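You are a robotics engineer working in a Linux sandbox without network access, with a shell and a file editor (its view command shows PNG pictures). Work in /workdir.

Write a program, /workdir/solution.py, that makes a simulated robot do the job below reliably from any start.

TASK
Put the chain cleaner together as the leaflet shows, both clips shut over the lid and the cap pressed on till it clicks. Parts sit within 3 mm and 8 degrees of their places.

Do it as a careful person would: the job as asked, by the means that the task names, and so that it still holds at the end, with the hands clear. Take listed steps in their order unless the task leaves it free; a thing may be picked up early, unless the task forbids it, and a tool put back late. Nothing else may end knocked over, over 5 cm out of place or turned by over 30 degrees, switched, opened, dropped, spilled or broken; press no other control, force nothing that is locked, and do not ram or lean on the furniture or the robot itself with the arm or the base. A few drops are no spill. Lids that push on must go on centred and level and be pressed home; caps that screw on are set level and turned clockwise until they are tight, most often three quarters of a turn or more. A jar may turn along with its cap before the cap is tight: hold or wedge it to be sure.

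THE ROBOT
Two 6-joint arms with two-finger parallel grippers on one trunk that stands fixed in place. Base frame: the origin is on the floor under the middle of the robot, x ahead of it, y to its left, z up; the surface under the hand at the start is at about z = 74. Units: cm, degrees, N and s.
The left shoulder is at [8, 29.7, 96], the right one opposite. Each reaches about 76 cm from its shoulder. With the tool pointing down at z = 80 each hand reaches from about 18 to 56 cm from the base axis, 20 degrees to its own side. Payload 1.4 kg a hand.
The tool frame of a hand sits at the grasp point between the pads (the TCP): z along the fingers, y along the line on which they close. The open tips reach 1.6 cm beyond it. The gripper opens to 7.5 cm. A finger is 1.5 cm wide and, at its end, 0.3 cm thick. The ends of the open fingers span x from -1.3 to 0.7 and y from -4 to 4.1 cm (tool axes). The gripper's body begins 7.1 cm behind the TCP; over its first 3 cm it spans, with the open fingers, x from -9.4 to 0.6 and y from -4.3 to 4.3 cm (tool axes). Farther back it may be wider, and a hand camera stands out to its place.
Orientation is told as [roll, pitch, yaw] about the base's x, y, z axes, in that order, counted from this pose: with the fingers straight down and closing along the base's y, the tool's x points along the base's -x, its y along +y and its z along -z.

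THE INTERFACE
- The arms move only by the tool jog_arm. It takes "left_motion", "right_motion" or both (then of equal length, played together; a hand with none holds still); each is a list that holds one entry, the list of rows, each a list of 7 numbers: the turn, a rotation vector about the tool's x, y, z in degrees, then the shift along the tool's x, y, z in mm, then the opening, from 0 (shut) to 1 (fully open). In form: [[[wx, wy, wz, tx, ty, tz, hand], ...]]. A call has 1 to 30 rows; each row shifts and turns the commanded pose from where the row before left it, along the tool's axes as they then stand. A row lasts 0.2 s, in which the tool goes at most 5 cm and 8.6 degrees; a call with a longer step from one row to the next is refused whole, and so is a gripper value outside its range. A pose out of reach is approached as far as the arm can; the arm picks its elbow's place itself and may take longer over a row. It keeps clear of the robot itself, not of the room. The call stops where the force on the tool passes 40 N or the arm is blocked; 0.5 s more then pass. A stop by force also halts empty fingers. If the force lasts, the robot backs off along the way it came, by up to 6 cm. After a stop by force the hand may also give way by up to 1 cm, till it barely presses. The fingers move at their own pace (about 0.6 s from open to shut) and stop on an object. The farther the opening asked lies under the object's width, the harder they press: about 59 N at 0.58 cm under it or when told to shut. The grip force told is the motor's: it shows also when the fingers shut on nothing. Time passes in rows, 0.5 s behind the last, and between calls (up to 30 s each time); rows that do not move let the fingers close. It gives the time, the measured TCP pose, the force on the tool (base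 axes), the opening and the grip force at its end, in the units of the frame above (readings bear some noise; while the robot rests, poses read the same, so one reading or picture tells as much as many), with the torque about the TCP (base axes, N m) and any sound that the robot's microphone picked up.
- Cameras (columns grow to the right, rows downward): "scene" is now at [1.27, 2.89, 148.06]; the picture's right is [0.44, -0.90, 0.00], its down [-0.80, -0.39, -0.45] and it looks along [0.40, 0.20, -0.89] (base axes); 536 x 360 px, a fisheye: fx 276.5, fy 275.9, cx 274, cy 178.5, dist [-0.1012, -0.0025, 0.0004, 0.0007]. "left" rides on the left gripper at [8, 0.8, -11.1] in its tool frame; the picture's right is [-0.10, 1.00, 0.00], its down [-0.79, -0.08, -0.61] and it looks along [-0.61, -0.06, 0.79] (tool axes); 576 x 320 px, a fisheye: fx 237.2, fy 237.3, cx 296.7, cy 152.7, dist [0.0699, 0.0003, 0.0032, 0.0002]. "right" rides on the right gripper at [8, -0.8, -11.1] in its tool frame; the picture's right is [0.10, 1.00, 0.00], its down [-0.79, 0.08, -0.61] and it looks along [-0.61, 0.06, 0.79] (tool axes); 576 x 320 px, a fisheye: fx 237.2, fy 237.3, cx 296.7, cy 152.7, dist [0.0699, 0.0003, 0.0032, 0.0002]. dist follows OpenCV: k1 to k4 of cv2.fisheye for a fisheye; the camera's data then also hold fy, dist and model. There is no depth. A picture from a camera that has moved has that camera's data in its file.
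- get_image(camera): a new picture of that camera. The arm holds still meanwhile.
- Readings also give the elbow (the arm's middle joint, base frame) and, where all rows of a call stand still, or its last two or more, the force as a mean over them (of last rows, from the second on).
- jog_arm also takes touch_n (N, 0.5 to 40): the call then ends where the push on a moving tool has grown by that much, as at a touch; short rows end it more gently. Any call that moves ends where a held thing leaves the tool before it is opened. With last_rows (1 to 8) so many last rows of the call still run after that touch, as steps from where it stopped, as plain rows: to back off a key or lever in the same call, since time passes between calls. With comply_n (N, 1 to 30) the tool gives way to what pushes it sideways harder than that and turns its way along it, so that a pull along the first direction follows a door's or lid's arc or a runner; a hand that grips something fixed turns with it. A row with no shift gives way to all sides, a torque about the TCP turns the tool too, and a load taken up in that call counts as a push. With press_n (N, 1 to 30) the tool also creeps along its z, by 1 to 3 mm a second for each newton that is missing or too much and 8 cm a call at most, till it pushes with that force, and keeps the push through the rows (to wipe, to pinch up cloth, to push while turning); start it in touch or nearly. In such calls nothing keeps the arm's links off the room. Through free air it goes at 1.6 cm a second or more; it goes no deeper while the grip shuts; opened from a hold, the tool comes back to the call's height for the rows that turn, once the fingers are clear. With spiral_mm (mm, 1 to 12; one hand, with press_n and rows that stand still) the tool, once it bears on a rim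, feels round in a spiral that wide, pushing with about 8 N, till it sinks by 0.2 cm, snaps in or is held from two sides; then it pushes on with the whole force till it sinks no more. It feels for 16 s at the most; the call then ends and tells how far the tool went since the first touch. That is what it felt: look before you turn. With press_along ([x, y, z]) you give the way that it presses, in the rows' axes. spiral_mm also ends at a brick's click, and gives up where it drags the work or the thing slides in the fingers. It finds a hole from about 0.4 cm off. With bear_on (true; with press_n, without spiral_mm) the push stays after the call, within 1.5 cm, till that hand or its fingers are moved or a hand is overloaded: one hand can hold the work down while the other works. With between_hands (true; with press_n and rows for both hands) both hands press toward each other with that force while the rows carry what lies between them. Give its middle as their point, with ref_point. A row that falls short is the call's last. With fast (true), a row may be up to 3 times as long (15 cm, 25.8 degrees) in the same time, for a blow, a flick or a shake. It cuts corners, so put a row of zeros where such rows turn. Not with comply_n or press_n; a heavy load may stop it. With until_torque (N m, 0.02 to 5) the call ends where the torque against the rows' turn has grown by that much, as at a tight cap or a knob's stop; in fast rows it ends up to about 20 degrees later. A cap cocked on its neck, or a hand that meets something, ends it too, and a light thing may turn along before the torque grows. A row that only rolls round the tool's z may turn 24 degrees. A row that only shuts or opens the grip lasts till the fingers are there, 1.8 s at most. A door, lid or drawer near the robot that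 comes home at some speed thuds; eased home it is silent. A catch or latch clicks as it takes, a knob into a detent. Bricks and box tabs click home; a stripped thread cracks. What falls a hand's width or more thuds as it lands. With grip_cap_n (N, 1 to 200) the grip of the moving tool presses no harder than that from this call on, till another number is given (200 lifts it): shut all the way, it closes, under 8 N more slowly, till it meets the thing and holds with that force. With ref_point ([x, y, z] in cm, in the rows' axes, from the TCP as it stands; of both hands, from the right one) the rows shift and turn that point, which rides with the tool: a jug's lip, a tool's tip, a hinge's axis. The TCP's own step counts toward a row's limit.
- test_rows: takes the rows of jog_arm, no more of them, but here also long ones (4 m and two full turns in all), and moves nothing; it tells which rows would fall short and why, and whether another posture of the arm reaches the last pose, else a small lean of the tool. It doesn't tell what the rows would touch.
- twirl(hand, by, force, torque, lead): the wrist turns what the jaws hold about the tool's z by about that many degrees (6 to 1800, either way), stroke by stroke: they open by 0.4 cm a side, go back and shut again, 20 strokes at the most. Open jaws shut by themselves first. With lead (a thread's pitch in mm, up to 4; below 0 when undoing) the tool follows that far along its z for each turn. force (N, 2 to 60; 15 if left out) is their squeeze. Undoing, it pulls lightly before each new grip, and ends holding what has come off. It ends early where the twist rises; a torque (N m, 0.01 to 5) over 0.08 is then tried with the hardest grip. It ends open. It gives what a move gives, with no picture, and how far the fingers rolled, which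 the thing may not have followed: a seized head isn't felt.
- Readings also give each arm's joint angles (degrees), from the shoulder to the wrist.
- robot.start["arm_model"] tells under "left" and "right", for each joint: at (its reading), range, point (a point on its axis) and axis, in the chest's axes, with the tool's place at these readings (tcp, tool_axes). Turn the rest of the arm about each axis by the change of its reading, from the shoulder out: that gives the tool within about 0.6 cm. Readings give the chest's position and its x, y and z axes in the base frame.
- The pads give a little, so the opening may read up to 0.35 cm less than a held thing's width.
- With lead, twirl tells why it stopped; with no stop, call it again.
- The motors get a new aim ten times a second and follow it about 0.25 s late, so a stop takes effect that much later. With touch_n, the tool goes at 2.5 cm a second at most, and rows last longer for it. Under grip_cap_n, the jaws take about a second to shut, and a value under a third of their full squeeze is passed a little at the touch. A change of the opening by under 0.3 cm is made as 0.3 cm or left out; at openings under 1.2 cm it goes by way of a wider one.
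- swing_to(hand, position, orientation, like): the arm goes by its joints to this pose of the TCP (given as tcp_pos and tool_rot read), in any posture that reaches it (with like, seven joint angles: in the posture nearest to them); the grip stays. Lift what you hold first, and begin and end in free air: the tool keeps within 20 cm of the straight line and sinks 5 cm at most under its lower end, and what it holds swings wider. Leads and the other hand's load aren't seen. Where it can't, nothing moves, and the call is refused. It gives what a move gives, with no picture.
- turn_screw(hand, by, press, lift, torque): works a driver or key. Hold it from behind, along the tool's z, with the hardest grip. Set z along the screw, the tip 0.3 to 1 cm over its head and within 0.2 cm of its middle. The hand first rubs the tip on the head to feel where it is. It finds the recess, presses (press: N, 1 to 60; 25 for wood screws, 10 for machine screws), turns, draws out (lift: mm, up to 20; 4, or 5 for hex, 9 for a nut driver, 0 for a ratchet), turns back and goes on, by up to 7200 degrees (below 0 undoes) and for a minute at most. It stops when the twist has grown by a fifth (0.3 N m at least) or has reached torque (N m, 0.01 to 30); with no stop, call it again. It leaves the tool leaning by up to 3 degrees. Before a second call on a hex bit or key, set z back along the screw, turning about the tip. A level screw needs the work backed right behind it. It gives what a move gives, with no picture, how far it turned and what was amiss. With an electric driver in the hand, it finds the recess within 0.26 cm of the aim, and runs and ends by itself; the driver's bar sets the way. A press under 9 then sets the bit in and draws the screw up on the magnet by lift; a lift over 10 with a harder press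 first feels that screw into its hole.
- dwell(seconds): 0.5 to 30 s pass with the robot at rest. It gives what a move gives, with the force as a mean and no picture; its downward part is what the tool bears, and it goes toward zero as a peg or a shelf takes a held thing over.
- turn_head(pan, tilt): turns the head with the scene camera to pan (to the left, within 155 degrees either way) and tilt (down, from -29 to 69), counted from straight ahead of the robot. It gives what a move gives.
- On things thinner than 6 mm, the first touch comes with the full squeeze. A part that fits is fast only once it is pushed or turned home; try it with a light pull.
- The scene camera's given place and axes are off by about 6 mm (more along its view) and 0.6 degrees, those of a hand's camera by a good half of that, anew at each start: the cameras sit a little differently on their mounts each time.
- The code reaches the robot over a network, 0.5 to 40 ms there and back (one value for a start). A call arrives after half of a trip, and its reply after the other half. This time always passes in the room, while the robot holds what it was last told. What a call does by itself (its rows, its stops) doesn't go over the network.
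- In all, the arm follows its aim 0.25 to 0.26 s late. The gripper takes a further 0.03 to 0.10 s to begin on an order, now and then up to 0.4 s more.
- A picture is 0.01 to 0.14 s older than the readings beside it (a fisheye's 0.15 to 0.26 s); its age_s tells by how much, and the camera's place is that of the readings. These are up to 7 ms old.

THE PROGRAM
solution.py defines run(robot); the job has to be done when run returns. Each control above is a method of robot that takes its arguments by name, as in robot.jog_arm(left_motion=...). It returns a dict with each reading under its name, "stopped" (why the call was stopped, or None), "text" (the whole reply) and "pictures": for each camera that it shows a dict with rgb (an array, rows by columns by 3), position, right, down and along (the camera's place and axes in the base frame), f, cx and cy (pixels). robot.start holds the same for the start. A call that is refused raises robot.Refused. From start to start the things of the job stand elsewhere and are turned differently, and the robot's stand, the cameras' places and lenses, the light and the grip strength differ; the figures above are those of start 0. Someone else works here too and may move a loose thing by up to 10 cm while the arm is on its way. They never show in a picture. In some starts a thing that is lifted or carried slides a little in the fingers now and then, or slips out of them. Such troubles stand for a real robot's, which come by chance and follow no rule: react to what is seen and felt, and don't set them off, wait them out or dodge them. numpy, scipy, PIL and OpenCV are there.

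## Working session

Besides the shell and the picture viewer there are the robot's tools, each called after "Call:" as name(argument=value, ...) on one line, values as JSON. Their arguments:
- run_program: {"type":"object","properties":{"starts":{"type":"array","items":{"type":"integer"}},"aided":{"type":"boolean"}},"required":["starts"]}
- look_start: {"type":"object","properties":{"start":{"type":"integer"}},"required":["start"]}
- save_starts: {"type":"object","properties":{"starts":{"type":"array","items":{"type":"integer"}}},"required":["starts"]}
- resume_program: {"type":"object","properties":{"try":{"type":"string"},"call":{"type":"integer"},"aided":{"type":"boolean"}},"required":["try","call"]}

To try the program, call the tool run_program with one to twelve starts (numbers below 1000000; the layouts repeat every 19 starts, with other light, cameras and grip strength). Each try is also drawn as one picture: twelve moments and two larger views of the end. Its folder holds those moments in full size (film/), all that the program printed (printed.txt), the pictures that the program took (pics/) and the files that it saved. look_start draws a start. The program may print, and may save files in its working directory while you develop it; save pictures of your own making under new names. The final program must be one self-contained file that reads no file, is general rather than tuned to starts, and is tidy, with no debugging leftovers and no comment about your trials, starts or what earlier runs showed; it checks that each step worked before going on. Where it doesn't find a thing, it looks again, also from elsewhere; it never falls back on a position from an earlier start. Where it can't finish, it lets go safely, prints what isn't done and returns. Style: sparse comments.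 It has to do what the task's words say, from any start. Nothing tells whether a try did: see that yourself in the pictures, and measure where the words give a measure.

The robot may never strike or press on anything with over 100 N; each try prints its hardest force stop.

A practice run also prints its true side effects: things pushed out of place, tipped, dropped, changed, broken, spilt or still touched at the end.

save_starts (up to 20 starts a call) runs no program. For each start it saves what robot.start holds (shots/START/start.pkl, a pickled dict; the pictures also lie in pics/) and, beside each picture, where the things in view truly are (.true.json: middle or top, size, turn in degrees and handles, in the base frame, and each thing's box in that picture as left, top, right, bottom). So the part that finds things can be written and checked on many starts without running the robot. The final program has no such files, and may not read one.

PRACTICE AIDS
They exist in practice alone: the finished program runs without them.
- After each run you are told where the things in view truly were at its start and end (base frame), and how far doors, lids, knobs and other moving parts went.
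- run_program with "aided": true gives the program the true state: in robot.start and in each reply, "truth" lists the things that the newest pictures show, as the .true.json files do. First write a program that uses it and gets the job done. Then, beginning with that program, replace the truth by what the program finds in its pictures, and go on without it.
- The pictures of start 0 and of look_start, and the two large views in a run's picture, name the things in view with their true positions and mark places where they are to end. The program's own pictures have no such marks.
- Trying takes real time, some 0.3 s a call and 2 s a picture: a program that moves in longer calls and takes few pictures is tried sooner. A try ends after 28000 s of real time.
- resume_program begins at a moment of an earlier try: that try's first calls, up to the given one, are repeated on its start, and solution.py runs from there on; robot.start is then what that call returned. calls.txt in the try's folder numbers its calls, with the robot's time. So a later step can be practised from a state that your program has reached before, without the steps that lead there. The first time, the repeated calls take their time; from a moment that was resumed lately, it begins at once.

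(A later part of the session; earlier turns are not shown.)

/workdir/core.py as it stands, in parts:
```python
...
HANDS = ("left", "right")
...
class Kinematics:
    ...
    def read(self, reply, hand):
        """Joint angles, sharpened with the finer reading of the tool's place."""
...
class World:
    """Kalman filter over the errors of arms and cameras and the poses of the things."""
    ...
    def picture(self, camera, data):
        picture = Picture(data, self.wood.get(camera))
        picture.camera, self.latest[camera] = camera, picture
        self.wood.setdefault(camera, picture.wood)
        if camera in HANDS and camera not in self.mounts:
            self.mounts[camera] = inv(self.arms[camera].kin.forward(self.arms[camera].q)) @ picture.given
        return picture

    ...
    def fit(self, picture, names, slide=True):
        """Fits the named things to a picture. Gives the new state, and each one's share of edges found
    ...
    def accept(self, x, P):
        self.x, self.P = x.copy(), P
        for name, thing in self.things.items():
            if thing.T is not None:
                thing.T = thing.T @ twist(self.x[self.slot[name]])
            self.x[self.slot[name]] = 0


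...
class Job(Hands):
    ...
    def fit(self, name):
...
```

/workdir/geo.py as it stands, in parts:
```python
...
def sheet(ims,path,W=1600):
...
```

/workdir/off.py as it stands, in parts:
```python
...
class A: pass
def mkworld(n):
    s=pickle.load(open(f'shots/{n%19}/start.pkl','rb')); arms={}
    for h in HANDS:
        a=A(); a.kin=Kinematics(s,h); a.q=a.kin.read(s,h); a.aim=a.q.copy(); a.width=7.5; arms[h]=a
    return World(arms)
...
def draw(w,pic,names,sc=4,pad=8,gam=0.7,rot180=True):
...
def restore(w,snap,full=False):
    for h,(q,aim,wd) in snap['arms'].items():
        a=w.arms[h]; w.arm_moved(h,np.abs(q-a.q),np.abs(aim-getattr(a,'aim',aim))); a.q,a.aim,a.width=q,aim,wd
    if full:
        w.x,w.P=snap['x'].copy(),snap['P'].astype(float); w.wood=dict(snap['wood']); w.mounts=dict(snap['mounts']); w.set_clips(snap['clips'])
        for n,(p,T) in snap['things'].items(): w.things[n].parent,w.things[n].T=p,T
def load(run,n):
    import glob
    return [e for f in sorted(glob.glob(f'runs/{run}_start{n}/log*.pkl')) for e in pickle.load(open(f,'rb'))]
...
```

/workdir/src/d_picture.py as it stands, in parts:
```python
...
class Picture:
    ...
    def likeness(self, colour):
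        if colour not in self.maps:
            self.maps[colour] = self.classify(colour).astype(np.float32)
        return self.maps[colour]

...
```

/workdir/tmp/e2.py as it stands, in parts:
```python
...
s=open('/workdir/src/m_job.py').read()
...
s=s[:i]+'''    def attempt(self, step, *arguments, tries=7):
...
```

```bash
cd /workdir && export OMP_NUM_THREADS=1 OPENBLAS_NUM_THREADS=1 && python3 - <<'E'
from off import *
L=load('033',5)
for e in L:
    if e[0]=='pic' and e[5] in (41,61,76): print([t for t in e[4] if 'brush' in t['name']][0])
    if e[0]=='go' and (35<e[4]<53 or 72<e[4]<81): print(e[4],e[1],e[2]['left_ft_force'],e[2]['left_torque'],e[2]['left_tcp_pos'],e[2]['left_tool_rot'],e[2]['left_gripper_width'],e[2]['left_grasp_force'])
E
python3 show.py 033 5 brush_1,left,+60 3 39 41 76 113
```

```text
36 jog_arm [-0.7, 0.5, -1.0] [-0.05, 0.0, -0.03] [39.2, 20.83, 80.89] [1.5, -1.3, -6.3] 3.52 0.0
38 jog_arm [0.0, 0.7, -0.3] [-0.01, 0.03, -0.02] [39.36, 20.7, 78.81] [1.5, -1.9, -6.1] 3.52 0.1
40 jog_arm [-2.0, -0.6, 2.7] [-0.07, 0.01, -0.01] [39.22, 20.77, 77.54] [1.6, -1.5, -6.1] 3.52 0.5
{'name': 'brush wheel', 'centre': [45.5, -2.9, 75.6], 'size': [3.3, 4.4, 3.3], 'yaw': -119.0, 'tilt': 0, 'foot_top_z': [74.0, 77.3]}
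42 jog_arm [0.9, 0.0, 3.3] [-0.04, 0.02, 0.07] [39.23, 20.76, 77.54] [1.5, -1.5, -6.2] 3.52 0.7
43 jog_arm [2.4, -1.2, 2.8] [0.0, 0.02, -0.01] [39.26, 20.81, 77.53] [1.5, -1.5, -6.5] 3.52 0.5
44 jog_arm [1.2, -0.3, 2.5] [-0.07, 0.0, -0.02] [39.25, 20.77, 77.54] [1.5, -1.6, -6.5] 3.52 0.3
45 jog_arm [-0.9, 0.6, 4.2] [-0.02, -0.01, -0.01] [39.26, 20.78, 77.52] [1.5, -1.6, -6.5] 3.52 0.4
46 jog_arm [-1.0, 0.3, 4.6] [-0.01, -0.02, -0.03] [39.27, 20.78, 77.51] [1.5, -1.6, -6.6] 3.52 0.4
47 jog_arm [-1.4, -0.6, 4.2] [-0.05, 0.01, 0.0] [39.3, 20.78, 77.52] [1.5, -1.6, -6.6] 3.52 0.5
48 jog_arm [1.0, 0.0, 0.6] [0.01, 0.02, 0.03] [39.36, 20.79, 77.62] [1.4, -1.7, -6.5] 1.92 17.7
49 swing_to [0.7, 1.1, 1.1] [-0.01, -0.02, 0.02] [39.35, 20.79, 77.62] [1.4, -1.7, -6.5] 1.92 18.4
50 swing_to [-0.2, 0.8, 1.5] [0.03, -0.03, -0.02] [39.35, 20.79, 77.62] [1.4, -1.7, -6.5] 1.92 18.0
51 jog_arm [-0.4, 0.0, 0.0] [-0.03, -0.04, -0.02] [39.35, 20.79, 77.62] [1.4, -1.7, -6.5] 2.92 0.7
52 jog_arm [-2.5, 0.6, 0.5] [0.01, 0.02, 0.02] [39.51, 20.77, 81.53] [1.4, -2.0, -6.5] 2.92 0.1
{'name': 'brush wheel', 'centre': [45.5, -2.9, 75.6], 'size': [3.3, 4.4, 3.3], 'yaw': -119.0, 'tilt': 0, 'foot_top_z': [74.0, 77.3]}
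73 jog_arm [0.2, -0.4, -2.2] [-0.01, -0.04, 0.01] [40.02, 21.12, 80.59] [1.7, -2.6, -6.2] 3.52 0.1
75 jog_arm [1.4, -0.5, -2.8] [-0.05, -0.07, -0.02] [39.77, 21.39, 78.19] [1.8, -2.1, -5.9] 3.52 0.1
{'name': 'brush wheel', 'centre': [45.5, -2.9, 75.6], 'size': [3.3, 4.4, 3.3], 'yaw': -119.0, 'tilt': 0, 'foot_top_z': [74.0, 77.3]}
77 jog_arm [-0.3, 0.9, 0.5] [0.05, 0.08, 0.0] [39.68, 21.42, 78.92] [1.7, -2.2, -5.5] 3.52 0.0
78 jog_arm [0.0, -1.7, 1.0] [-0.05, -0.02, 0.0] [39.66, 21.4, 77.58] [1.7, -2.1, -5.6] 3.52 0.2
79 swing_to [0.2, 0.8, 0.9] [0.05, -0.07, 0.01] [39.65, 21.4, 77.58] [1.7, -2.1, -5.6] 3.52 0.1
80 swing_to [-0.5, -0.5, 0.2] [0.0, -0.03, -0.01] [39.65, 21.4, 77.58] [1.7, -2.1, -5.6] 3.52 0.0
```

View /workdir/tmp/s.png

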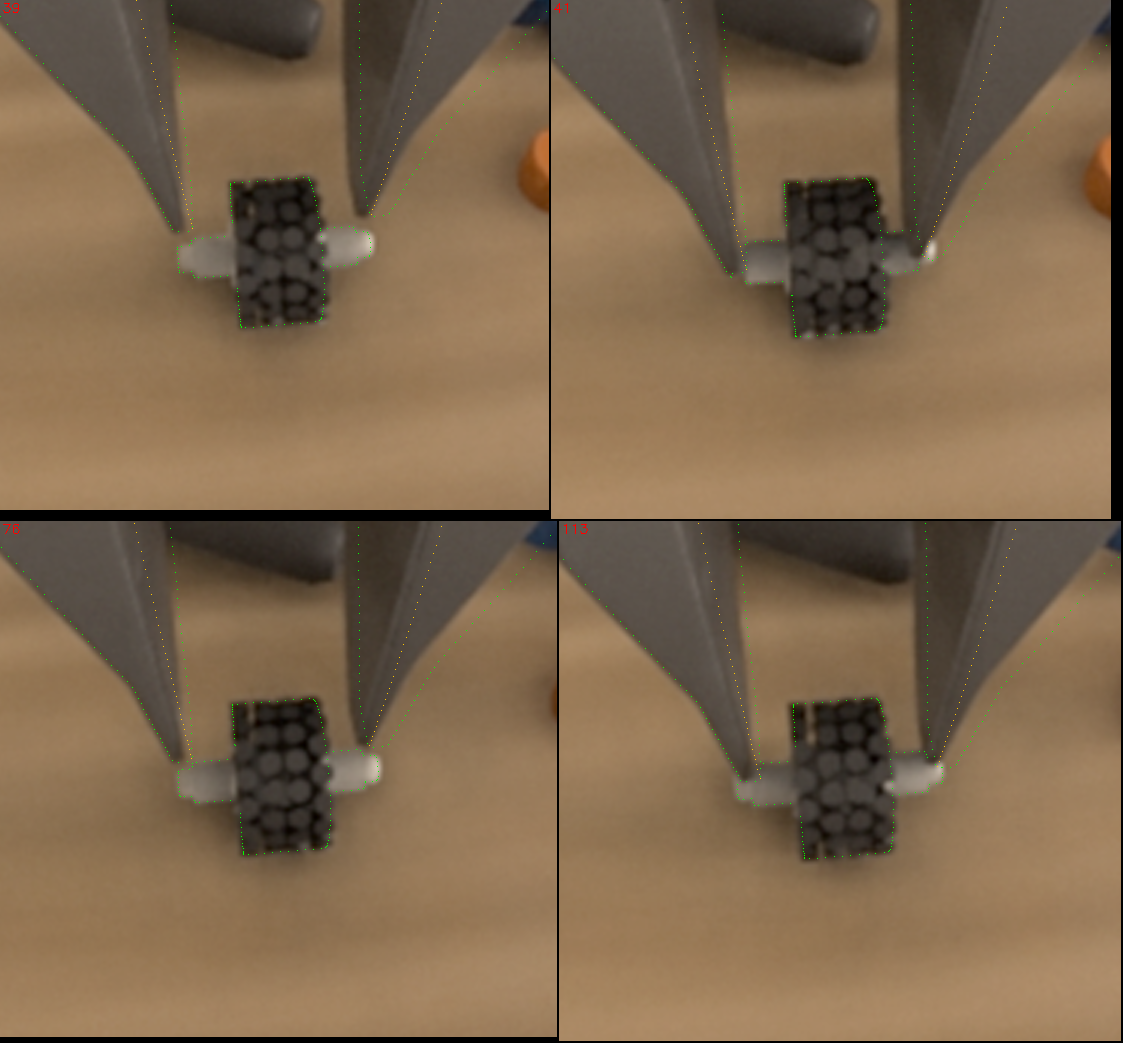

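```bash
cd /workdir && sed -n 175,312p src/g_world.py; sed -n 60,127p src/d_picture.py; head -24 runs/033_start5/log.txt | cut -c1-160
```

```text
        p, out, outline = solid.edges(apply(inv(T), eye), creases and solid.colour in ("blue", "grey"))
        spacing = 0.17 * picture.focal[0] / np.linalg.norm(apply(T, solid.centre) - eye)
        keep = picture.shows(picture.project(apply(inv(camera) @ T, p)))
        keep &= np.arange(len(p)) % max(1, int(2 / spacing)) == 0
        p, out, outline = p[keep], out[keep], outline[keep]
        gap = 0.17 * 2 / spacing
        rays = np.concatenate([apply(T, p + d * out) - eye for d in (0, gap, -gap)])
        hidden, same = np.zeros(len(p), bool), np.zeros(len(p), bool)
        for j, (_, other, B, _) in enumerate(bodies):
            t = other.hit(apply(inv(B), eye), rays @ B[:3, :3]).reshape(3, -1)
            hidden |= (t[0] < 1) | (t[1] < 0.98) | ((t[2] < 0.98) & (j != k))
            if other.colour == solid.colour or other.colour in SHINY and solid.colour in SHINY:
                same |= np.isfinite(t[1])
        hidden |= same & (solid.colour not in ("blue", "grey", "yellow") or not creases)
        return p[~hidden], out[~hidden], (outline & ~same)[~hidden]

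    @staticmethod
    def image_of(picture, T, p, out):
        uv = picture.project(apply(T, p))
        return uv, unit(picture.project(apply(T, p + 0.01 * out)) - uv)

    @staticmethod
    def match(picture, camera, mine, others, window, on_wood=False):
        """Slides the silhouette of some bodies over the colours. Gives score, shift and share in view."""
        corners = np.concatenate([picture.project(apply(inv(camera) @ T, solid.corners)) for _, solid, T, _ in mine])
        low, high = corners.min(0), corners.max(0)
        if (high < 0).any() or (low > picture.size).any() or (high - low).max() > 600:
            return 0.0, np.zeros(2), 0.0
        step = max(0.7, np.sqrt(np.prod(high - low + 1) / 1100))
        n = int(np.ceil(window / step))
        wide = np.dstack(np.meshgrid(*[np.arange(a - (n + 4) * step, b + (n + 5) * step, step) for a, b in zip(low, high)]))
        grid = wide[n:len(wide) - n, n:wide.shape[1] - n]
        rays = picture.ray(grid.reshape(-1, 2)) @ camera[:3, :3].T
        depth = np.array([solid.hit(apply(inv(T), camera[:3, 3]), rays @ T[:3, :3]) for _, solid, T, _ in mine + others])
        depth = depth.reshape(-1, *grid.shape[:2])
        whole, shown = np.isfinite(depth[:len(mine)]).any(0), picture.shows(grid)
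        inside = [whole & shown & (depth.argmin(0) == k) for k in range(len(mine))]
        ring = ndimage.binary_dilation(whole, iterations=4) & ~ndimage.binary_dilation(whole) & shown
        for (_, solid, _, _), d in zip(others, depth[len(mine):]):
            if on_wood or solid.colour in (None, mine[0][1].colour):
                ring &= np.isinf(d)
        if np.sum(inside) < 8:
            return 0.0, np.zeros(2), 0.0

        def total(colour, mask):
            return cv2.matchTemplate(sample(picture.likeness(colour), wide), np.float32(mask), cv2.TM_CCORR)

        fill = sum(total(b[1].colour, mask) for b, mask in zip(mine, inside)) / np.sum(inside)
        around = total("wood" if on_wood else mine[0][1].colour, ring) / max(ring.sum(), 1)
        score = fill * (around if on_wood else 1 - around)
        d = np.mgrid[-n:n + 1, -n:n + 1]
        best = np.unravel_index((score * np.exp(-0.04 * (d * d).sum(0) / (n * n + 1))).argmax(), score.shape)
        return float(score[best]), (np.array(best[::-1]) - n) * step, np.sum(inside) / whole.sum()

    def bare_share(self, picture, name):
        """How much of a thing the picture shows."""
        bodies = self.bodies()
        return self.match(picture, self.camera(picture)[0], [b for b in bodies if b[0] == name], [b for b in bodies if b[0] != name], 0)[2]

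    def rows(self, picture, view, body, p, normal):
        """Image of edge points, and how the state moves them along their normals."""
        (camera, JC), (_, _, T, J) = view, body
        spot = apply(T, p)
        local = apply(inv(camera), spot)
        uv = picture.project(local)
        pull = np.stack([((picture.project(local + 1e-3 * e) - uv) * normal).sum(1) for e in np.eye(3)], 1) * 1e3
        pull = pull @ camera[:3, :3].T
        rows = np.c_[pull, np.cross(spot, pull)] @ (J - JC)
        for i, e in enumerate(np.eye(4), self.slot["lens", picture.camera].start):
            rows[:, i] = ((picture.project(local, picture.lens + 1e-3 * e) - uv) * normal).sum(1) * 1e3
        return uv, rows

    def fit(self, picture, names, slide=True):
        """Fits the named things to a picture. Gives the new state, and each one's share of edges found
        (None where it is out of view)."""
        x, seen, offsets = self.x, {}, {}
        view, bodies = self.camera(picture), self.bodies()
        groups = {name: [k for k, b in enumerate(bodies) if b[0] == name and b[1].colour] for name in names}
        for name, which in groups.items():
            centre = np.tile(bodies[which[0]][1].centre, (2, 1))
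            rows = self.rows(picture, view, bodies[which[0]], centre, np.eye(2))[1]
            doubt = np.sqrt(np.diag(rows @ self.P @ rows.T).max())
            offsets[name] = np.zeros(2)
            if slide and doubt > 1.5:
                others = [b for b in bodies if b[0] != name]
                score, offset, _ = self.match(picture, view[0], [bodies[k] for k in which], others, min(3 * doubt + 2, 45))
                offsets[name] = offset * (score > 0.3)
        for n, reach in enumerate((5, 4, 3, 2, 1.5, 1.5)):
            view, bodies, found = self.camera(picture, x), self.bodies(x), {}
            for name, which in groups.items():
                parts = []
                for k in which:
                    if n in (0, 1, 3):
                        seen[k] = self.visible(picture, view[0], bodies, k, creases=n > 2)
                    p, out, outline = seen[k]
                    if len(p):
                        normal = self.image_of(picture, inv(view[0]) @ bodies[k][2], p, out)[1]
                        uv, rows = self.rows(picture, view, bodies[k], p, normal)
                        lead = offsets[name] * (n == 0)
                        miss, weight = picture.find_edges(uv + lead, normal, reach, bodies[k][1].colour, outline)
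                        parts.append((rows, miss + normal @ lead, weight, outline, normal, uv))
                if parts:
                    found[name] = [np.concatenate(column) for column in zip(*parts)]
            new, P = self.solve(x, found, reach, trust=n == 0)
            x, step = new, new - x
        share = dict.fromkeys(names)
        for name, (rows, miss, weight, outline, *_) in found.items():
            good = (weight > 0.2) & (np.abs(miss - rows @ step) < 1)
            if outline.sum() > 9:
                share[name] = good[outline].sum() / (outline.sum() + 3)
        self.found = found  #D
        return x, P, share

    def solve(self, x, found, reach, trust):
        step = np.zeros(len(x))
        for n in range(3):
            H, g = np.zeros_like(self.P), np.zeros(len(x))
            for rows, miss, weight, outline, normal, _ in found.values():
                if n or not trust:
                    weight = weight / (1 + ((miss - rows @ step) / (0.3 * reach)) ** 2) ** (1 + (n > 0))
                weight = weight * np.where(outline, 1, 0.5)
                weight = weight / (0.3 * reach) ** 2 / (1 + weight.sum() / 80)
                # Blur swells or shifts a whole outline; that must not pass for distance.
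                bias = np.c_[0.25 * outline, 0.1 * normal]
                B, R = bias * weight[:, None], rows * weight[:, None]
                R -= B @ np.linalg.solve(np.eye(3) + bias.T @ B, B.T @ rows)
                H += R.T @ rows
                g += R.T @ miss
            P = np.linalg.solve(np.eye(len(x)) + self.P @ H, self.P)
            step = self.x - x + P @ (g + H @ (x - self.x))
        return x + step, (P + P.T) / 2

    def accept(self, x, P):
        self.x, self.P = x.copy(), P
        for name, thing in self.things.items():
            if thing.T is not None:
                thing.T = thing.T @ twist(self.x[self.slot[name]])
            self.x[self.slot[name]] = 0
        return inside & (np.linalg.norm(uv - self.middle, axis=-1) < 255)

    def likeness(self, colour):
        if colour not in self.maps:
            self.maps[colour] = self.classify(colour).astype(np.float32)
        return self.maps[colour]

    def classify(self, colour):
        red, blue, light = self.red, self.blue, self.light
        cool = blue - red

        def over(value, limit, soft):
            return sigmoid((value - limit) / soft)

        if colour == "blue":
            return over(cool, 0.85, 0.1)
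        if colour == "clear":
            return over(cool, 0.42, 0.06) * over(-cool, -1.5, 0.1) * over(light, -0.45, 0.1)
        if colour == "yellow":
            return over(-blue - 1.5 * red, 0.2, 0.04) * over(-red - 0.05 * blue, -0.08, 0.025) * over(-blue, 0.03, 0.03)
        if colour == "orange":
            return over(red, 0.17, 0.03) * over(-blue, -0.1, 0.05)
        if colour == "paint":
            return np.maximum(over(cool, 0.62, 0.03) * over(-light, 0.2, 0.03), over(red, 0.45, 0.03))
        if colour == "wood":
            return over(-np.abs(red + 0.6 * blue), -0.1, 0.02) * over(-np.abs(blue), -0.2, 0.03) * over(light, -0.9, 0.1)
        if colour == "table":
            red, blue = (cv2.GaussianBlur(m, (0, 0), 1.2) for m in (red, blue))
            return over(-np.abs(red + 0.3 * blue), -0.045, 0.008) * over(-np.abs(blue + 0.02), -0.09, 0.01)
        if colour in SHINY:
            near = [cv2.medianBlur(np.uint8(np.clip(128 + 100 * m, 0, 255)), 31) / 100 - 1.28 for m in (cool, light)]
            if colour == "steel":
                return over(cool - np.minimum(near[0], 0.08), 0.13, 0.03) * over(-cool, -0.95, 0.08) * over(light, -0.8, 0.1)
            return over(near[1] - light, 0.1, 0.04) * over(-np.abs(cool + 0.15), -0.28, 0.04) * over(light, -1.2, 0.1)
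        neutral = over(cool, 0.13, 0.05) * over(-cool, -0.9, 0.08)
        if colour == "black":
            return np.maximum(neutral, over(-np.abs(cool), -0.9, 0.08) * over(-light, 1.0, 0.1)) * over(-light, 0.3, 0.1)
        if colour == "pale":
            return neutral * over(light, -0.55, 0.1)
        if colour == "paper":
            return over(cool, 0.25, 0.05) * over(light, 0.3, 0.05)
        return neutral * over(cool, 0.22, 0.05) * over(-light, -0.3, 0.1)

    def find_edges(self, uv, normal, reach, colour, outline):
        """The best edge within reach along each normal: its offset and a weight."""
        s = np.arange(-reach - 2, reach + 2.01, 0.5)
        path = uv[:, None] + s[None, :, None] * normal[:, None]
        rgb, like = sample(self.rgb, path), sample(self.likeness(colour), path)
        step, hue = rgb[:, 5:-3] - rgb[:, 3:-5], unit(rgb[:, 4:-4] + 5)
        before, after, s = like[:, :-8], like[:, 8:], s[4:-4]
        if colour in SHINY:
            fits = np.ones_like(before)
        else:
            fits = np.where(outline[:, None], before * (1 - 0.85 * after), before * after)
            step -= 0.6 * outline[:, None, None] * hue * (step * hue).sum(2, keepdims=True)
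        g = np.linalg.norm(step, axis=2)
        score = np.zeros_like(g)
        score[:, 1:-1] = (g[:, 1:-1] >= g[:, 2:]) & (g[:, 1:-1] > g[:, :-2])
        score *= fits * g * g / (g * g + 40)
        i = np.arange(len(uv))
        j = (score * np.sqrt(g) * np.exp(-0.7 * (s / reach) ** 2)).argmax(1).clip(1, len(s) - 2)
        a, b, c = g[i, j - 1], g[i, j], g[i, j + 1]
        return s[j] + 0.25 * np.clip((a - c) / (a - 2 * b + c - 1e-6), -1, 1), score[i, j] * (score[i, j] > 0.12)


def on_plane(camera, rays, z):
    d = rays @ camera[:3, :3].T
    return camera[:3, 3] + d * ((z - camera[2, 3]) / np.minimum(d[..., 2:], -1e-3))
STEP prepare () 0
  <checkpoint 0 >
      [2] l
      [4] r
      [16] r
      identify tub [53.   7.2] 155 0.57 1.47
      identify tub [52.3  7.3] -33 0.56 1.13
      identify magnet [ 67.8 -25.1] 0 0.53 0.79
      identify magnet [ 59.8 -16. ] 0 0.43 0.5
      identify sponge [56.5 -3.2] 145 0.79 1.67
      identify sponge [56.  -3.5] 28 0.71 1.34
      identify sponge [55.5 -3.9] 85 0.69 1.18
      identify brush 1 [40.7 20.6] -2 0.75 1.58
      identify cap [42.6 12.9] 0 0.47 1.19
      route right -50 23 44.0
      [29] r tub 0.97 err [11.4 -5.4  0. ] -1.2
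      identify magnet [ 60.1 -11.9] 0 0.87 1.76
      identify magnet [ 61.5 -17.1] 0 0.53 0.78
      identify magnet [ 58.6 -26. ] 0 0.48 1.21
      identify magnet [ 48.  -24.6] 0 0.46 0.99
      identify paddle [40.6  3.4] 125 0.63 1.21
      identify paddle [40.6  3.4] 147 0.63 1.21
      identify lid [31.5 -9.8] 52 0.9 1.71
      identify cap [42.  12.2] 0 0.75 1.7
```

```bash
cd /workdir && export OMP_NUM_THREADS=1 OPENBLAS_NUM_THREADS=1 && sed -n 1,58p src/d_picture.py && cat > t37.py <<'E'
from off import *
ims=[]
for run,n in (('033',5),('033',8),('033',10)):
    w=mkworld(n); out=[]
    for e in load(run,n):
        if e[0]=='pic' and e[1]!='scene' and len(e)>6 and e[5]<130:
            restore(w,e[3],True); pic=w.picture(e[1],e[2]); x,P,sh=w.fit(pic,[e[1]])
            out.append(f'{e[5]}{e[1][0]} {sh[e[1]]:.2f}')
            if n==5 and e[5] in (2,4):
                w.accept(x,P); ims.append(draw(w,pic,[e[1]],2,20)); l=pic.likeness('grey'); ims.append(cv2.rotate(cv2.cvtColor(np.uint8(255*l),cv2.COLOR_GRAY2BGR),cv2.ROTATE_180)); print(pic.wood,w.wood)
    print(n,' '.join(out))
sheet(ims,'tmp/s.png',1400)
E
python3 t37.py
```

```text
# ---------------------------------------------------------------- pictures

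SHINY = ("steel", "mirror")


class Picture:
    """A fisheye picture, with colours told relative to the table's wood."""

    def __init__(self, data, wood=None):
        self.focal = np.array([data["f"], data["fy"]], float)
        self.middle = np.array([data["cx"], data["cy"]], float) - 0.5
        self.dist = np.array(data["dist"], float)
        self.lens = np.zeros(4)
        axes = np.array([data["right"], data["down"], data["along"]]).T
        self.given = pose(Rotation.from_matrix(axes).as_matrix(), data["position"])
        self.rgb = cv2.GaussianBlur(data["rgb"].astype(np.float32), (0, 0), 0.6)
        self.size = np.array(self.rgb.shape[1::-1])
        log = np.log(self.rgb + 6)
        tone = np.dstack([log[..., 0] - log[..., 1], log[..., 2] - log[..., 1], log.mean(2)])
        self.wood = self.find_wood(tone, wood)
        self.red, self.blue, self.light = np.moveaxis(tone - self.wood, 2, 0)
        self.maps = {}

    def find_wood(self, tone, known):
        uv = np.mgrid[:self.size[0]:4, :self.size[1]:4].reshape(2, -1).T
        spot = on_plane(self.given, self.ray(uv), TABLE)
        uv = uv[(np.linalg.norm(spot[:, :2] - (43, 10), axis=1) < 22) & self.shows(uv)]
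        tones = tone[uv[:, 1], uv[:, 0]]
        if known is None:
            tones = tones[tones[:, 0] - tones[:, 1] > 0.15]
        else:
            tones = tones[np.abs(tones[:, :2] - known[:2]).max(1) < 0.12]
        if len(tones) < 200:
            return np.array([0.24, -0.36, 4.5], np.float32) if known is None else known
        wood = np.median(tones, 0)
        return wood if known is None else np.r_[known[:2], wood[2]]

    def project(self, p, lens=None):
        lens = self.lens if lens is None else lens
        r = np.hypot(p[..., 0], p[..., 1]) + 1e-9
        t = np.arctan2(r, p[..., 2])
        return p[..., :2] * (t * self.stretch(t, lens) / r)[..., None] * self.focal + self.middle + lens[2:]

    def stretch(self, t, lens):
        k, u = self.dist, t * t
        return 1 + lens[0] + u * (k[0] + lens[1] + u * (k[1] + u * (k[2] + u * k[3])))

    def ray(self, uv):
        m = (np.asarray(uv, float) - self.middle - self.lens[2:]) / self.focal
        d = np.linalg.norm(m, axis=-1) + 1e-9
        t = d
        for _ in range(8):
            t = np.minimum(d / self.stretch(t, self.lens), 1.6)
        return np.concatenate([m * (np.sin(t) / d)[..., None], np.cos(t)[..., None]], -1)

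    def shows(self, uv, border=3):
[ 0.295 -0.408  4.483] {'left': array([ 0.295, -0.408,  4.483], dtype=float32)}
[ 0.24 -0.36  4.5 ] {'left': array([ 0.295, -0.408,  4.483], dtype=float32), 'right': array([ 0.24, -0.36,  4.5 ], dtype=float32)}
5 2l 0.47 4r 0.77 16r 0.85 29r 0.90 32l 0.45 34l 0.37 37l 0.04 39l 0.12 41l 0.14 54l 0.03 56l 0.05 61l 0.15 74l 0.09 76l 0.12 83l 0.13 85l 0.15 87l 0.17 100l 0.17 102l 0.18 109l 0.17 111l 0.17 113l 0.18 121l 0.03 123l 0.05 125l 0.09
8 2l 0.94 4r 0.21 16l 0.85 30l 0.81 32l 0.86 38l 0.92 40l 0.92 42l 0.90 44l 0.90 46l 0.87 51l 0.90 56l 0.86 60l 0.86 62l 0.85 64l 0.86 66l 0.79 68l 0.81 70l 0.88 75l 0.94 79l 0.86 81l 0.81 83l 0.78 86l 0.81 88l 0.85 92l 0.92 99l 0.93 100r 0.20 102l 0.88 103r 0.20 105l 0.88 106r 0.21 110l 0.88 111r 0.22 113l 0.87 114r 0.22 116l 0.83 117r 0.22 119l 0.83 120r 0.22 122l 0.78 123r 0.22 125l 0.77 126r 0.22 128l 0.77 129r 0.22
10 2l 0.31 4r 0.94 19l 0.15 37l 0.10 41r 0.77 45l 0.31 57l 0.16 59l 0.15 61l 0.14 63l 0.11 65l 0.12 67l 0.04 73l 0.11 75l 0.28 77l 0.30 79l 0.32 86l 0.23 88l 0.23 91l 0.24 96l 0.34 98l 0.18 100l 0.18 102l 0.13 104l 0.06 106l 0.06 109l 0.12 114l 0.29 116l 0.32 118l 0.32 121l 0.30 123l 0.14 125l 0.14 127l 0.15
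```

View /workdir/tmp/s.png

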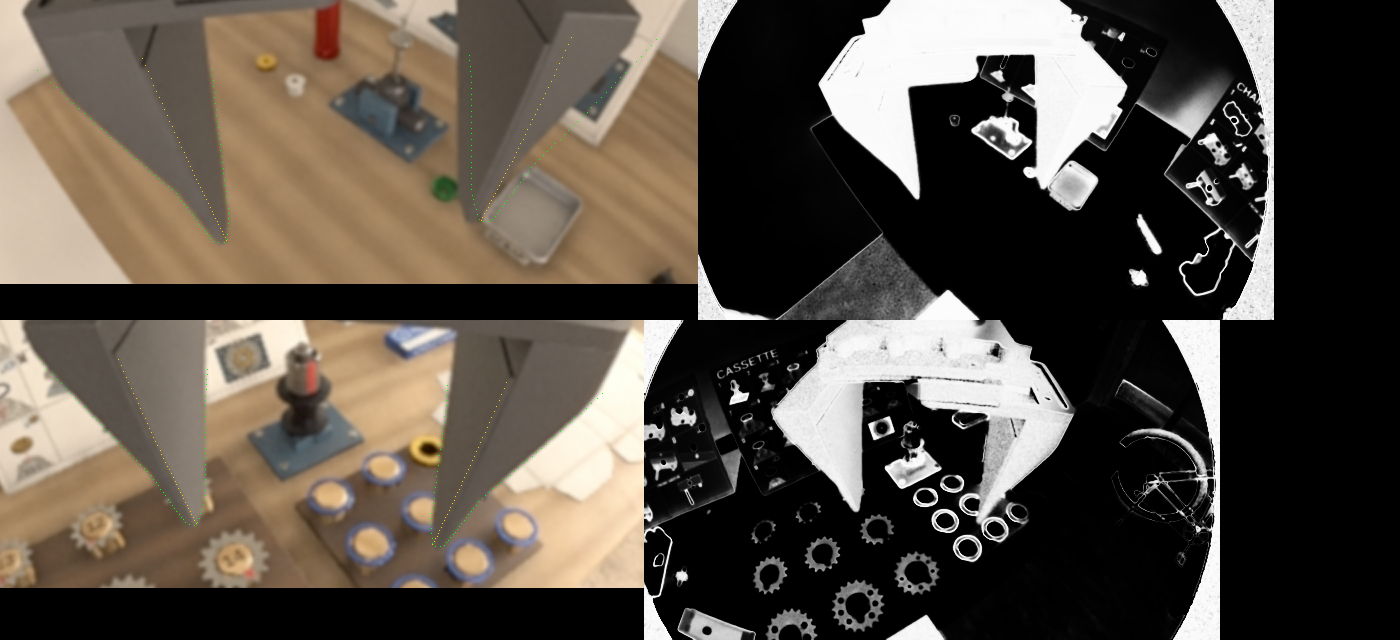

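Call:
save_starts(starts=[19,20,21,22,23,24,25,26,27,28,29,30,31,32,33,34,35,36,37,38])

```text
shots/19: start.pkl, pics/000_scene.true.json, pics/000_right.true.json, pics/000_left.true.json
shots/20: start.pkl, pics/000_scene.true.json, pics/000_right.true.json, pics/000_left.true.json
shots/21: start.pkl, pics/000_scene.true.json, pics/000_right.true.json, pics/000_left.true.json
shots/22: start.pkl, pics/000_scene.true.json, pics/000_right.true.json, pics/000_left.true.json
shots/23: start.pkl, pics/000_scene.true.json, pics/000_right.true.json, pics/000_left.true.json
shots/24: start.pkl, pics/000_scene.true.json, pics/000_right.true.json, pics/000_left.true.json
shots/25: start.pkl, pics/000_scene.true.json, pics/000_right.true.json, pics/000_left.true.json
shots/26: start.pkl, pics/000_scene.true.json, pics/000_right.true.json, pics/000_left.true.json
shots/27: start.pkl, pics/000_scene.true.json, pics/000_right.true.json, pics/000_left.true.json
shots/28: start.pkl, pics/000_scene.true.json, pics/000_right.true.json, pics/000_left.true.json
shots/29: start.pkl, pics/000_scene.true.json, pics/000_right.true.json, pics/000_left.true.json
shots/30: start.pkl, pics/000_scene.true.json, pics/000_right.true.json, pics/000_left.true.json
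shots/31: start.pkl, pics/000_scene.true.json, pics/000_right.true.json, pics/000_left.true.json
shots/32: start.pkl, pics/000_scene.true.json, pics/000_right.true.json, pics/000_left.true.json
shots/33: start.pkl, pics/000_scene.true.json, pics/000_right.true.json, pics/000_left.true.json
shots/34: start.pkl, pics/000_scene.true.json, pics/000_right.true.json, pics/000_left.true.json
shots/35: start.pkl, pics/000_scene.true.json, pics/000_right.true.json, pics/000_left.true.json
shots/36: start.pkl, pics/000_scene.true.json, pics/000_right.true.json, pics/000_left.true.json
shots/37: start.pkl, pics/000_scene.true.json, pics/000_right.true.json, pics/000_left.true.json
shots/38: start.pkl, pics/000_scene.true.json, pics/000_right.true.json, pics/000_left.true.json
```

```bash
cd /workdir && export OMP_NUM_THREADS=1 OPENBLAS_NUM_THREADS=1 && cat > t38.py <<'E'
from off import *
def mk(n):
    s=pickle.load(open(f'shots/{n}/start.pkl','rb')); arms={}
    for h in HANDS:
        a=A(); a.kin=Kinematics(s,h); a.q=a.kin.read(s,h); a.aim=a.q.copy(); a.width=s[h+'_gripper_width']; arms[h]=a
    return World(arms),s
if __name__=='__main__':
  for n in range(39):
    w,s=mk(n); o=f'{n}'
    for h in HANDS:
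        pic=w.picture(h,s['pictures'][h]); x,P,sh=w.fit(pic,[h]); m=x[w.slot['mount',h]]
        o+=f' | {sh[h]:.2f} {np.round(m[:3]*10).astype(int)} {np.round(np.degrees(m[3:]),1)} {np.round(pic.wood,2)}'
    print(o)
E
python3 t38.py | sed 's/  */ /g'
```

```text
0 | 0.83 [ 3 -2 -7] [ 0.1 0.3 -0.1] [ 0.26 -0.36 4.37] | 0.92 [-1 -3 9] [-0.2 0.2 -0.2] [ 0.22 -0.33 4.68]
1 | 0.91 [ 3 -3 -1] [-0. 0.2 -0.2] [ 0.25 -0.35 4.68] | 0.91 [0 0 3] [-0.1 0.1 -0.1] [ 0.24 -0.35 4.79]
2 | 0.48 [ 1 -1 2] [0.2 0.2 0. ] [ 0.23 -0.36 4.61] | 0.79 [-1 -3 9] [-0.2 -0.2 0.4] [ 0.24 -0.36 4.71]
3 | 0.85 [ 1 -3 6] [-0. 0. -0.] [ 0.22 -0.3 4.53] | 0.76 [-1 2 5] [-0.1 -0.3 -0.2] [ 0.22 -0.31 4.57]
4 | 0.90 [-3 2 5] [-0.2 0.1 -0.4] [ 0.27 -0.35 4.51] | 0.91 [-2 0 6] [-0.1 0. 0. ] [ 0.26 -0.35 4.54]
5 | 0.90 [ 1 -2 1] [ 0.1 0.1 -0. ] [ 0.29 -0.41 4.45] | 0.88 [-4 1 0] [-0.2 -0.1 0. ] [ 0.28 -0.41 4.43]
6 | 0.83 [-2 -1 -3] [0.3 0.1 0.4] [ 0.3 -0.38 4.42] | 0.79 [-4 0 1] [ 0.1 0.1 -0.2] [ 0.3 -0.41 4.27]
7 | 0.86 [-1 1 0] [ 0.1 -0.1 -0.1] [ 0.24 -0.37 4.53] | 0.90 [-2 1 1] [ 0.1 -0. 0. ] [ 0.25 -0.36 4.66]
8 | 0.92 [-2 -3 2] [-0.1 -0.1 0. ] [ 0.26 -0.33 4.55] | 0.92 [-2 -4 -2] [0.2 0. 0.1] [ 0.23 -0.37 4.44]
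9 | 0.85 [-1 -1 5] [ 0.1 0.1 -0.2] [ 0.24 -0.34 4.72] | 0.50 [ 0 -2 0] [ 0.2 0.2 -0. ] [ 0.28 -0.43 4.77]
10 | 0.90 [-2 -2 2] [ 0.2 -0.1 0. ] [ 0.24 -0.32 4.53] | 0.90 [-3 4 3] [ 0.1 -0.2 -0.1] [ 0.28 -0.37 4.57]
11 | 0.86 [ 1 0 -2] [ 0.1 0.3 -0.3] [ 0.3 -0.45 4.48] | 0.90 [-4 2 2] [-0.1 -0. 0.2] [ 0.26 -0.43 4.45]
12 | 0.77 [-3 -6 -1] [-0.1 -0.1 -0.3] [ 0.24 -0.4 4.33] | 0.87 [-1 -1 5] [-0.1 -0.2 0.2] [ 0.27 -0.4 4.35]
13 | 0.86 [ 0 0 -2] [ 0.1 -0.1 -0. ] [ 0.3 -0.38 4.63] | 0.84 [-1 0 1] [-0.2 -0.2 -0.1] [ 0.31 -0.43 4.59]
14 | 0.86 [-2 0 -5] [0.1 0.2 0. ] [ 0.24 -0.36 4.27] | 0.90 [-3 0 10] [-0.1 -0.1 0.1] [ 0.23 -0.41 4.31]
15 | 0.71 [ 0 -1 1] [ 0.1 -0. 0. ] [ 0.22 -0.35 4.57] | 0.81 [-3 0 8] [ 0. 0.1 -0.1] [ 0.26 -0.42 4.42]
16 | 0.79 [ 3 0 -2] [-0.2 0.4 -0. ] [ 0.18 -0.29 4.56] | 0.90 [3 2 4] [-0. 0.2 0.1] [ 0.22 -0.33 4.55]
17 | 0.84 [-1 2 3] [-0.1 0.2 -0.1] [ 0.24 -0.37 4.27] | 0.88 [-5 -1 2] [-0.1 0.3 0.2] [ 0.25 -0.39 4.23]
18 | 0.64 [-3 0 -6] [-0.1 0.3 0.2] [ 0.22 -0.32 4.53] | 0.33 [-2 0 2] [-0.1 0.1 0.2] [ 0.25 -0.37 4.52]
19 | 0.77 [-2 -3 4] [ 0.1 -0.2 -0.1] [ 0.24 -0.36 4.48] | 0.92 [-3 0 2] [-0.1 -0.2 0.1] [ 0.23 -0.38 4.56]
20 | 0.89 [ 4 0 -1] [-0.1 0.1 0. ] [ 0.22 -0.38 4.65] | 0.87 [0 0 4] [-0.1 0. -0.1] [ 0.26 -0.41 4.65]
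21 | 0.85 [ 4 -4 -3] [-0.2 0.3 0.1] [ 0.28 -0.39 4.67] | 0.59 [-1 1 1] [-0.2 -0.2 -0.3] [ 0.26 -0.37 4.69]
22 | 0.88 [ 3 -1 -5] [-0.2 0. 0. ] [ 0.25 -0.36 4.43] | 0.85 [-4 1 -1] [-0.2 0.2 0.1] [ 0.27 -0.35 4.41]
23 | 0.90 [-3 -2 3] [ 0.2 -0. 0.2] [ 0.22 -0.39 4.47] | 0.87 [ 1 -2 3] [ 0.1 -0.2 -0.1] [ 0.18 -0.41 4.42]
24 | 0.85 [2 0 0] [-0.1 0. -0.1] [ 0.31 -0.41 4.49] | 0.91 [-3 2 -2] [-0. -0.4 -0.1] [ 0.32 -0.44 4.61]
25 | 0.44 [-4 -1 5] [-0.1 -0.2 -0.1] [ 0.25 -0.36 4.45] | 0.92 [1 1 9] [ 0.1 -0.3 -0.2] [ 0.28 -0.38 4.53]
26 | 0.73 [ 2 -4 -2] [ 0.2 0.3 -0.3] [ 0.22 -0.35 4.35] | 0.71 [ 0 -1 5] [-0.2 0. 0. ] [ 0.21 -0.39 4.36]
27 | 0.76 [ 4 -2 -5] [-0.2 0.2 0. ] [ 0.21 -0.36 4.5 ] | 0.88 [ 1 -4 5] [-0.2 0.1 -0.3] [ 0.25 -0.41 4.42]
28 | 0.68 [-1 1 8] [0.5 0.1 0.2] [ 0.27 -0.39 4.69] | 0.86 [ 0 0 -4] [-0.1 0. 0.1] [ 0.26 -0.39 4.69]
29 | 0.75 [-5 -1 -2] [ 0.3 -0.2 0.1] [ 0.27 -0.38 4.68] | 0.91 [-2 3 2] [-0.3 -0.1 0.1] [ 0.27 -0.4 4.66]
30 | 0.79 [ 1 -3 3] [ 0. -0.3 -0.4] [ 0.21 -0.35 4.57] | 0.85 [ 6 1 -1] [-0.1 -0. 0.1] [ 0.21 -0.37 4.72]
31 | 0.86 [-2 1 -1] [ 0.2 -0.1 -0. ] [ 0.23 -0.36 4.76] | 0.90 [ 0 -3 -2] [ 0.1 -0.2 -0. ] [ 0.23 -0.39 4.7 ]
32 | 0.91 [-1 1 1] [ 0.1 -0.1 -0.1] [ 0.19 -0.33 4.51] | 0.89 [-1 3 9] [ 0. -0.2 0.2] [ 0.23 -0.37 4.55]
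33 | 0.65 [ 1 -5 3] [0.1 0.1 0.1] [ 0.22 -0.3 4.49] | 0.89 [-2 -4 6] [-0. 0.1 0.1] [ 0.25 -0.34 4.34]
34 | 0.85 [ 0 -1 -2] [-0. -0.1 -0.2] [ 0.26 -0.36 4.6 ] | 0.90 [ 0 -3 1] [ 0.1 -0.1 0.2] [ 0.23 -0.38 4.44]
35 | 0.92 [-3 0 8] [-0.1 0.2 0.1] [ 0.25 -0.35 4.51] | 0.89 [-3 -1 5] [0. 0. 0.2] [ 0.25 -0.34 4.5 ]
36 | 0.87 [ 1 -2 2] [ 0.2 -0.3 0. ] [ 0.25 -0.42 4.29] | 0.87 [-1 -5 3] [-0.1 -0.2 0.1] [ 0.21 -0.42 4.24]
37 | 0.91 [-1 -4 -2] [0.2 0. 0.1] [ 0.28 -0.4 4.43] | 0.88 [1 3 1] [-0. 0.2 0.3] [ 0.24 -0.36 4.64]
38 | 0.92 [-1 -2 -2] [ 0.1 -0. -0. ] [ 0.24 -0.38 4.51] | 0.94 [ 0 -1 7] [ 0.2 -0.2 0.4] [ 0.28 -0.41 4.58]
```

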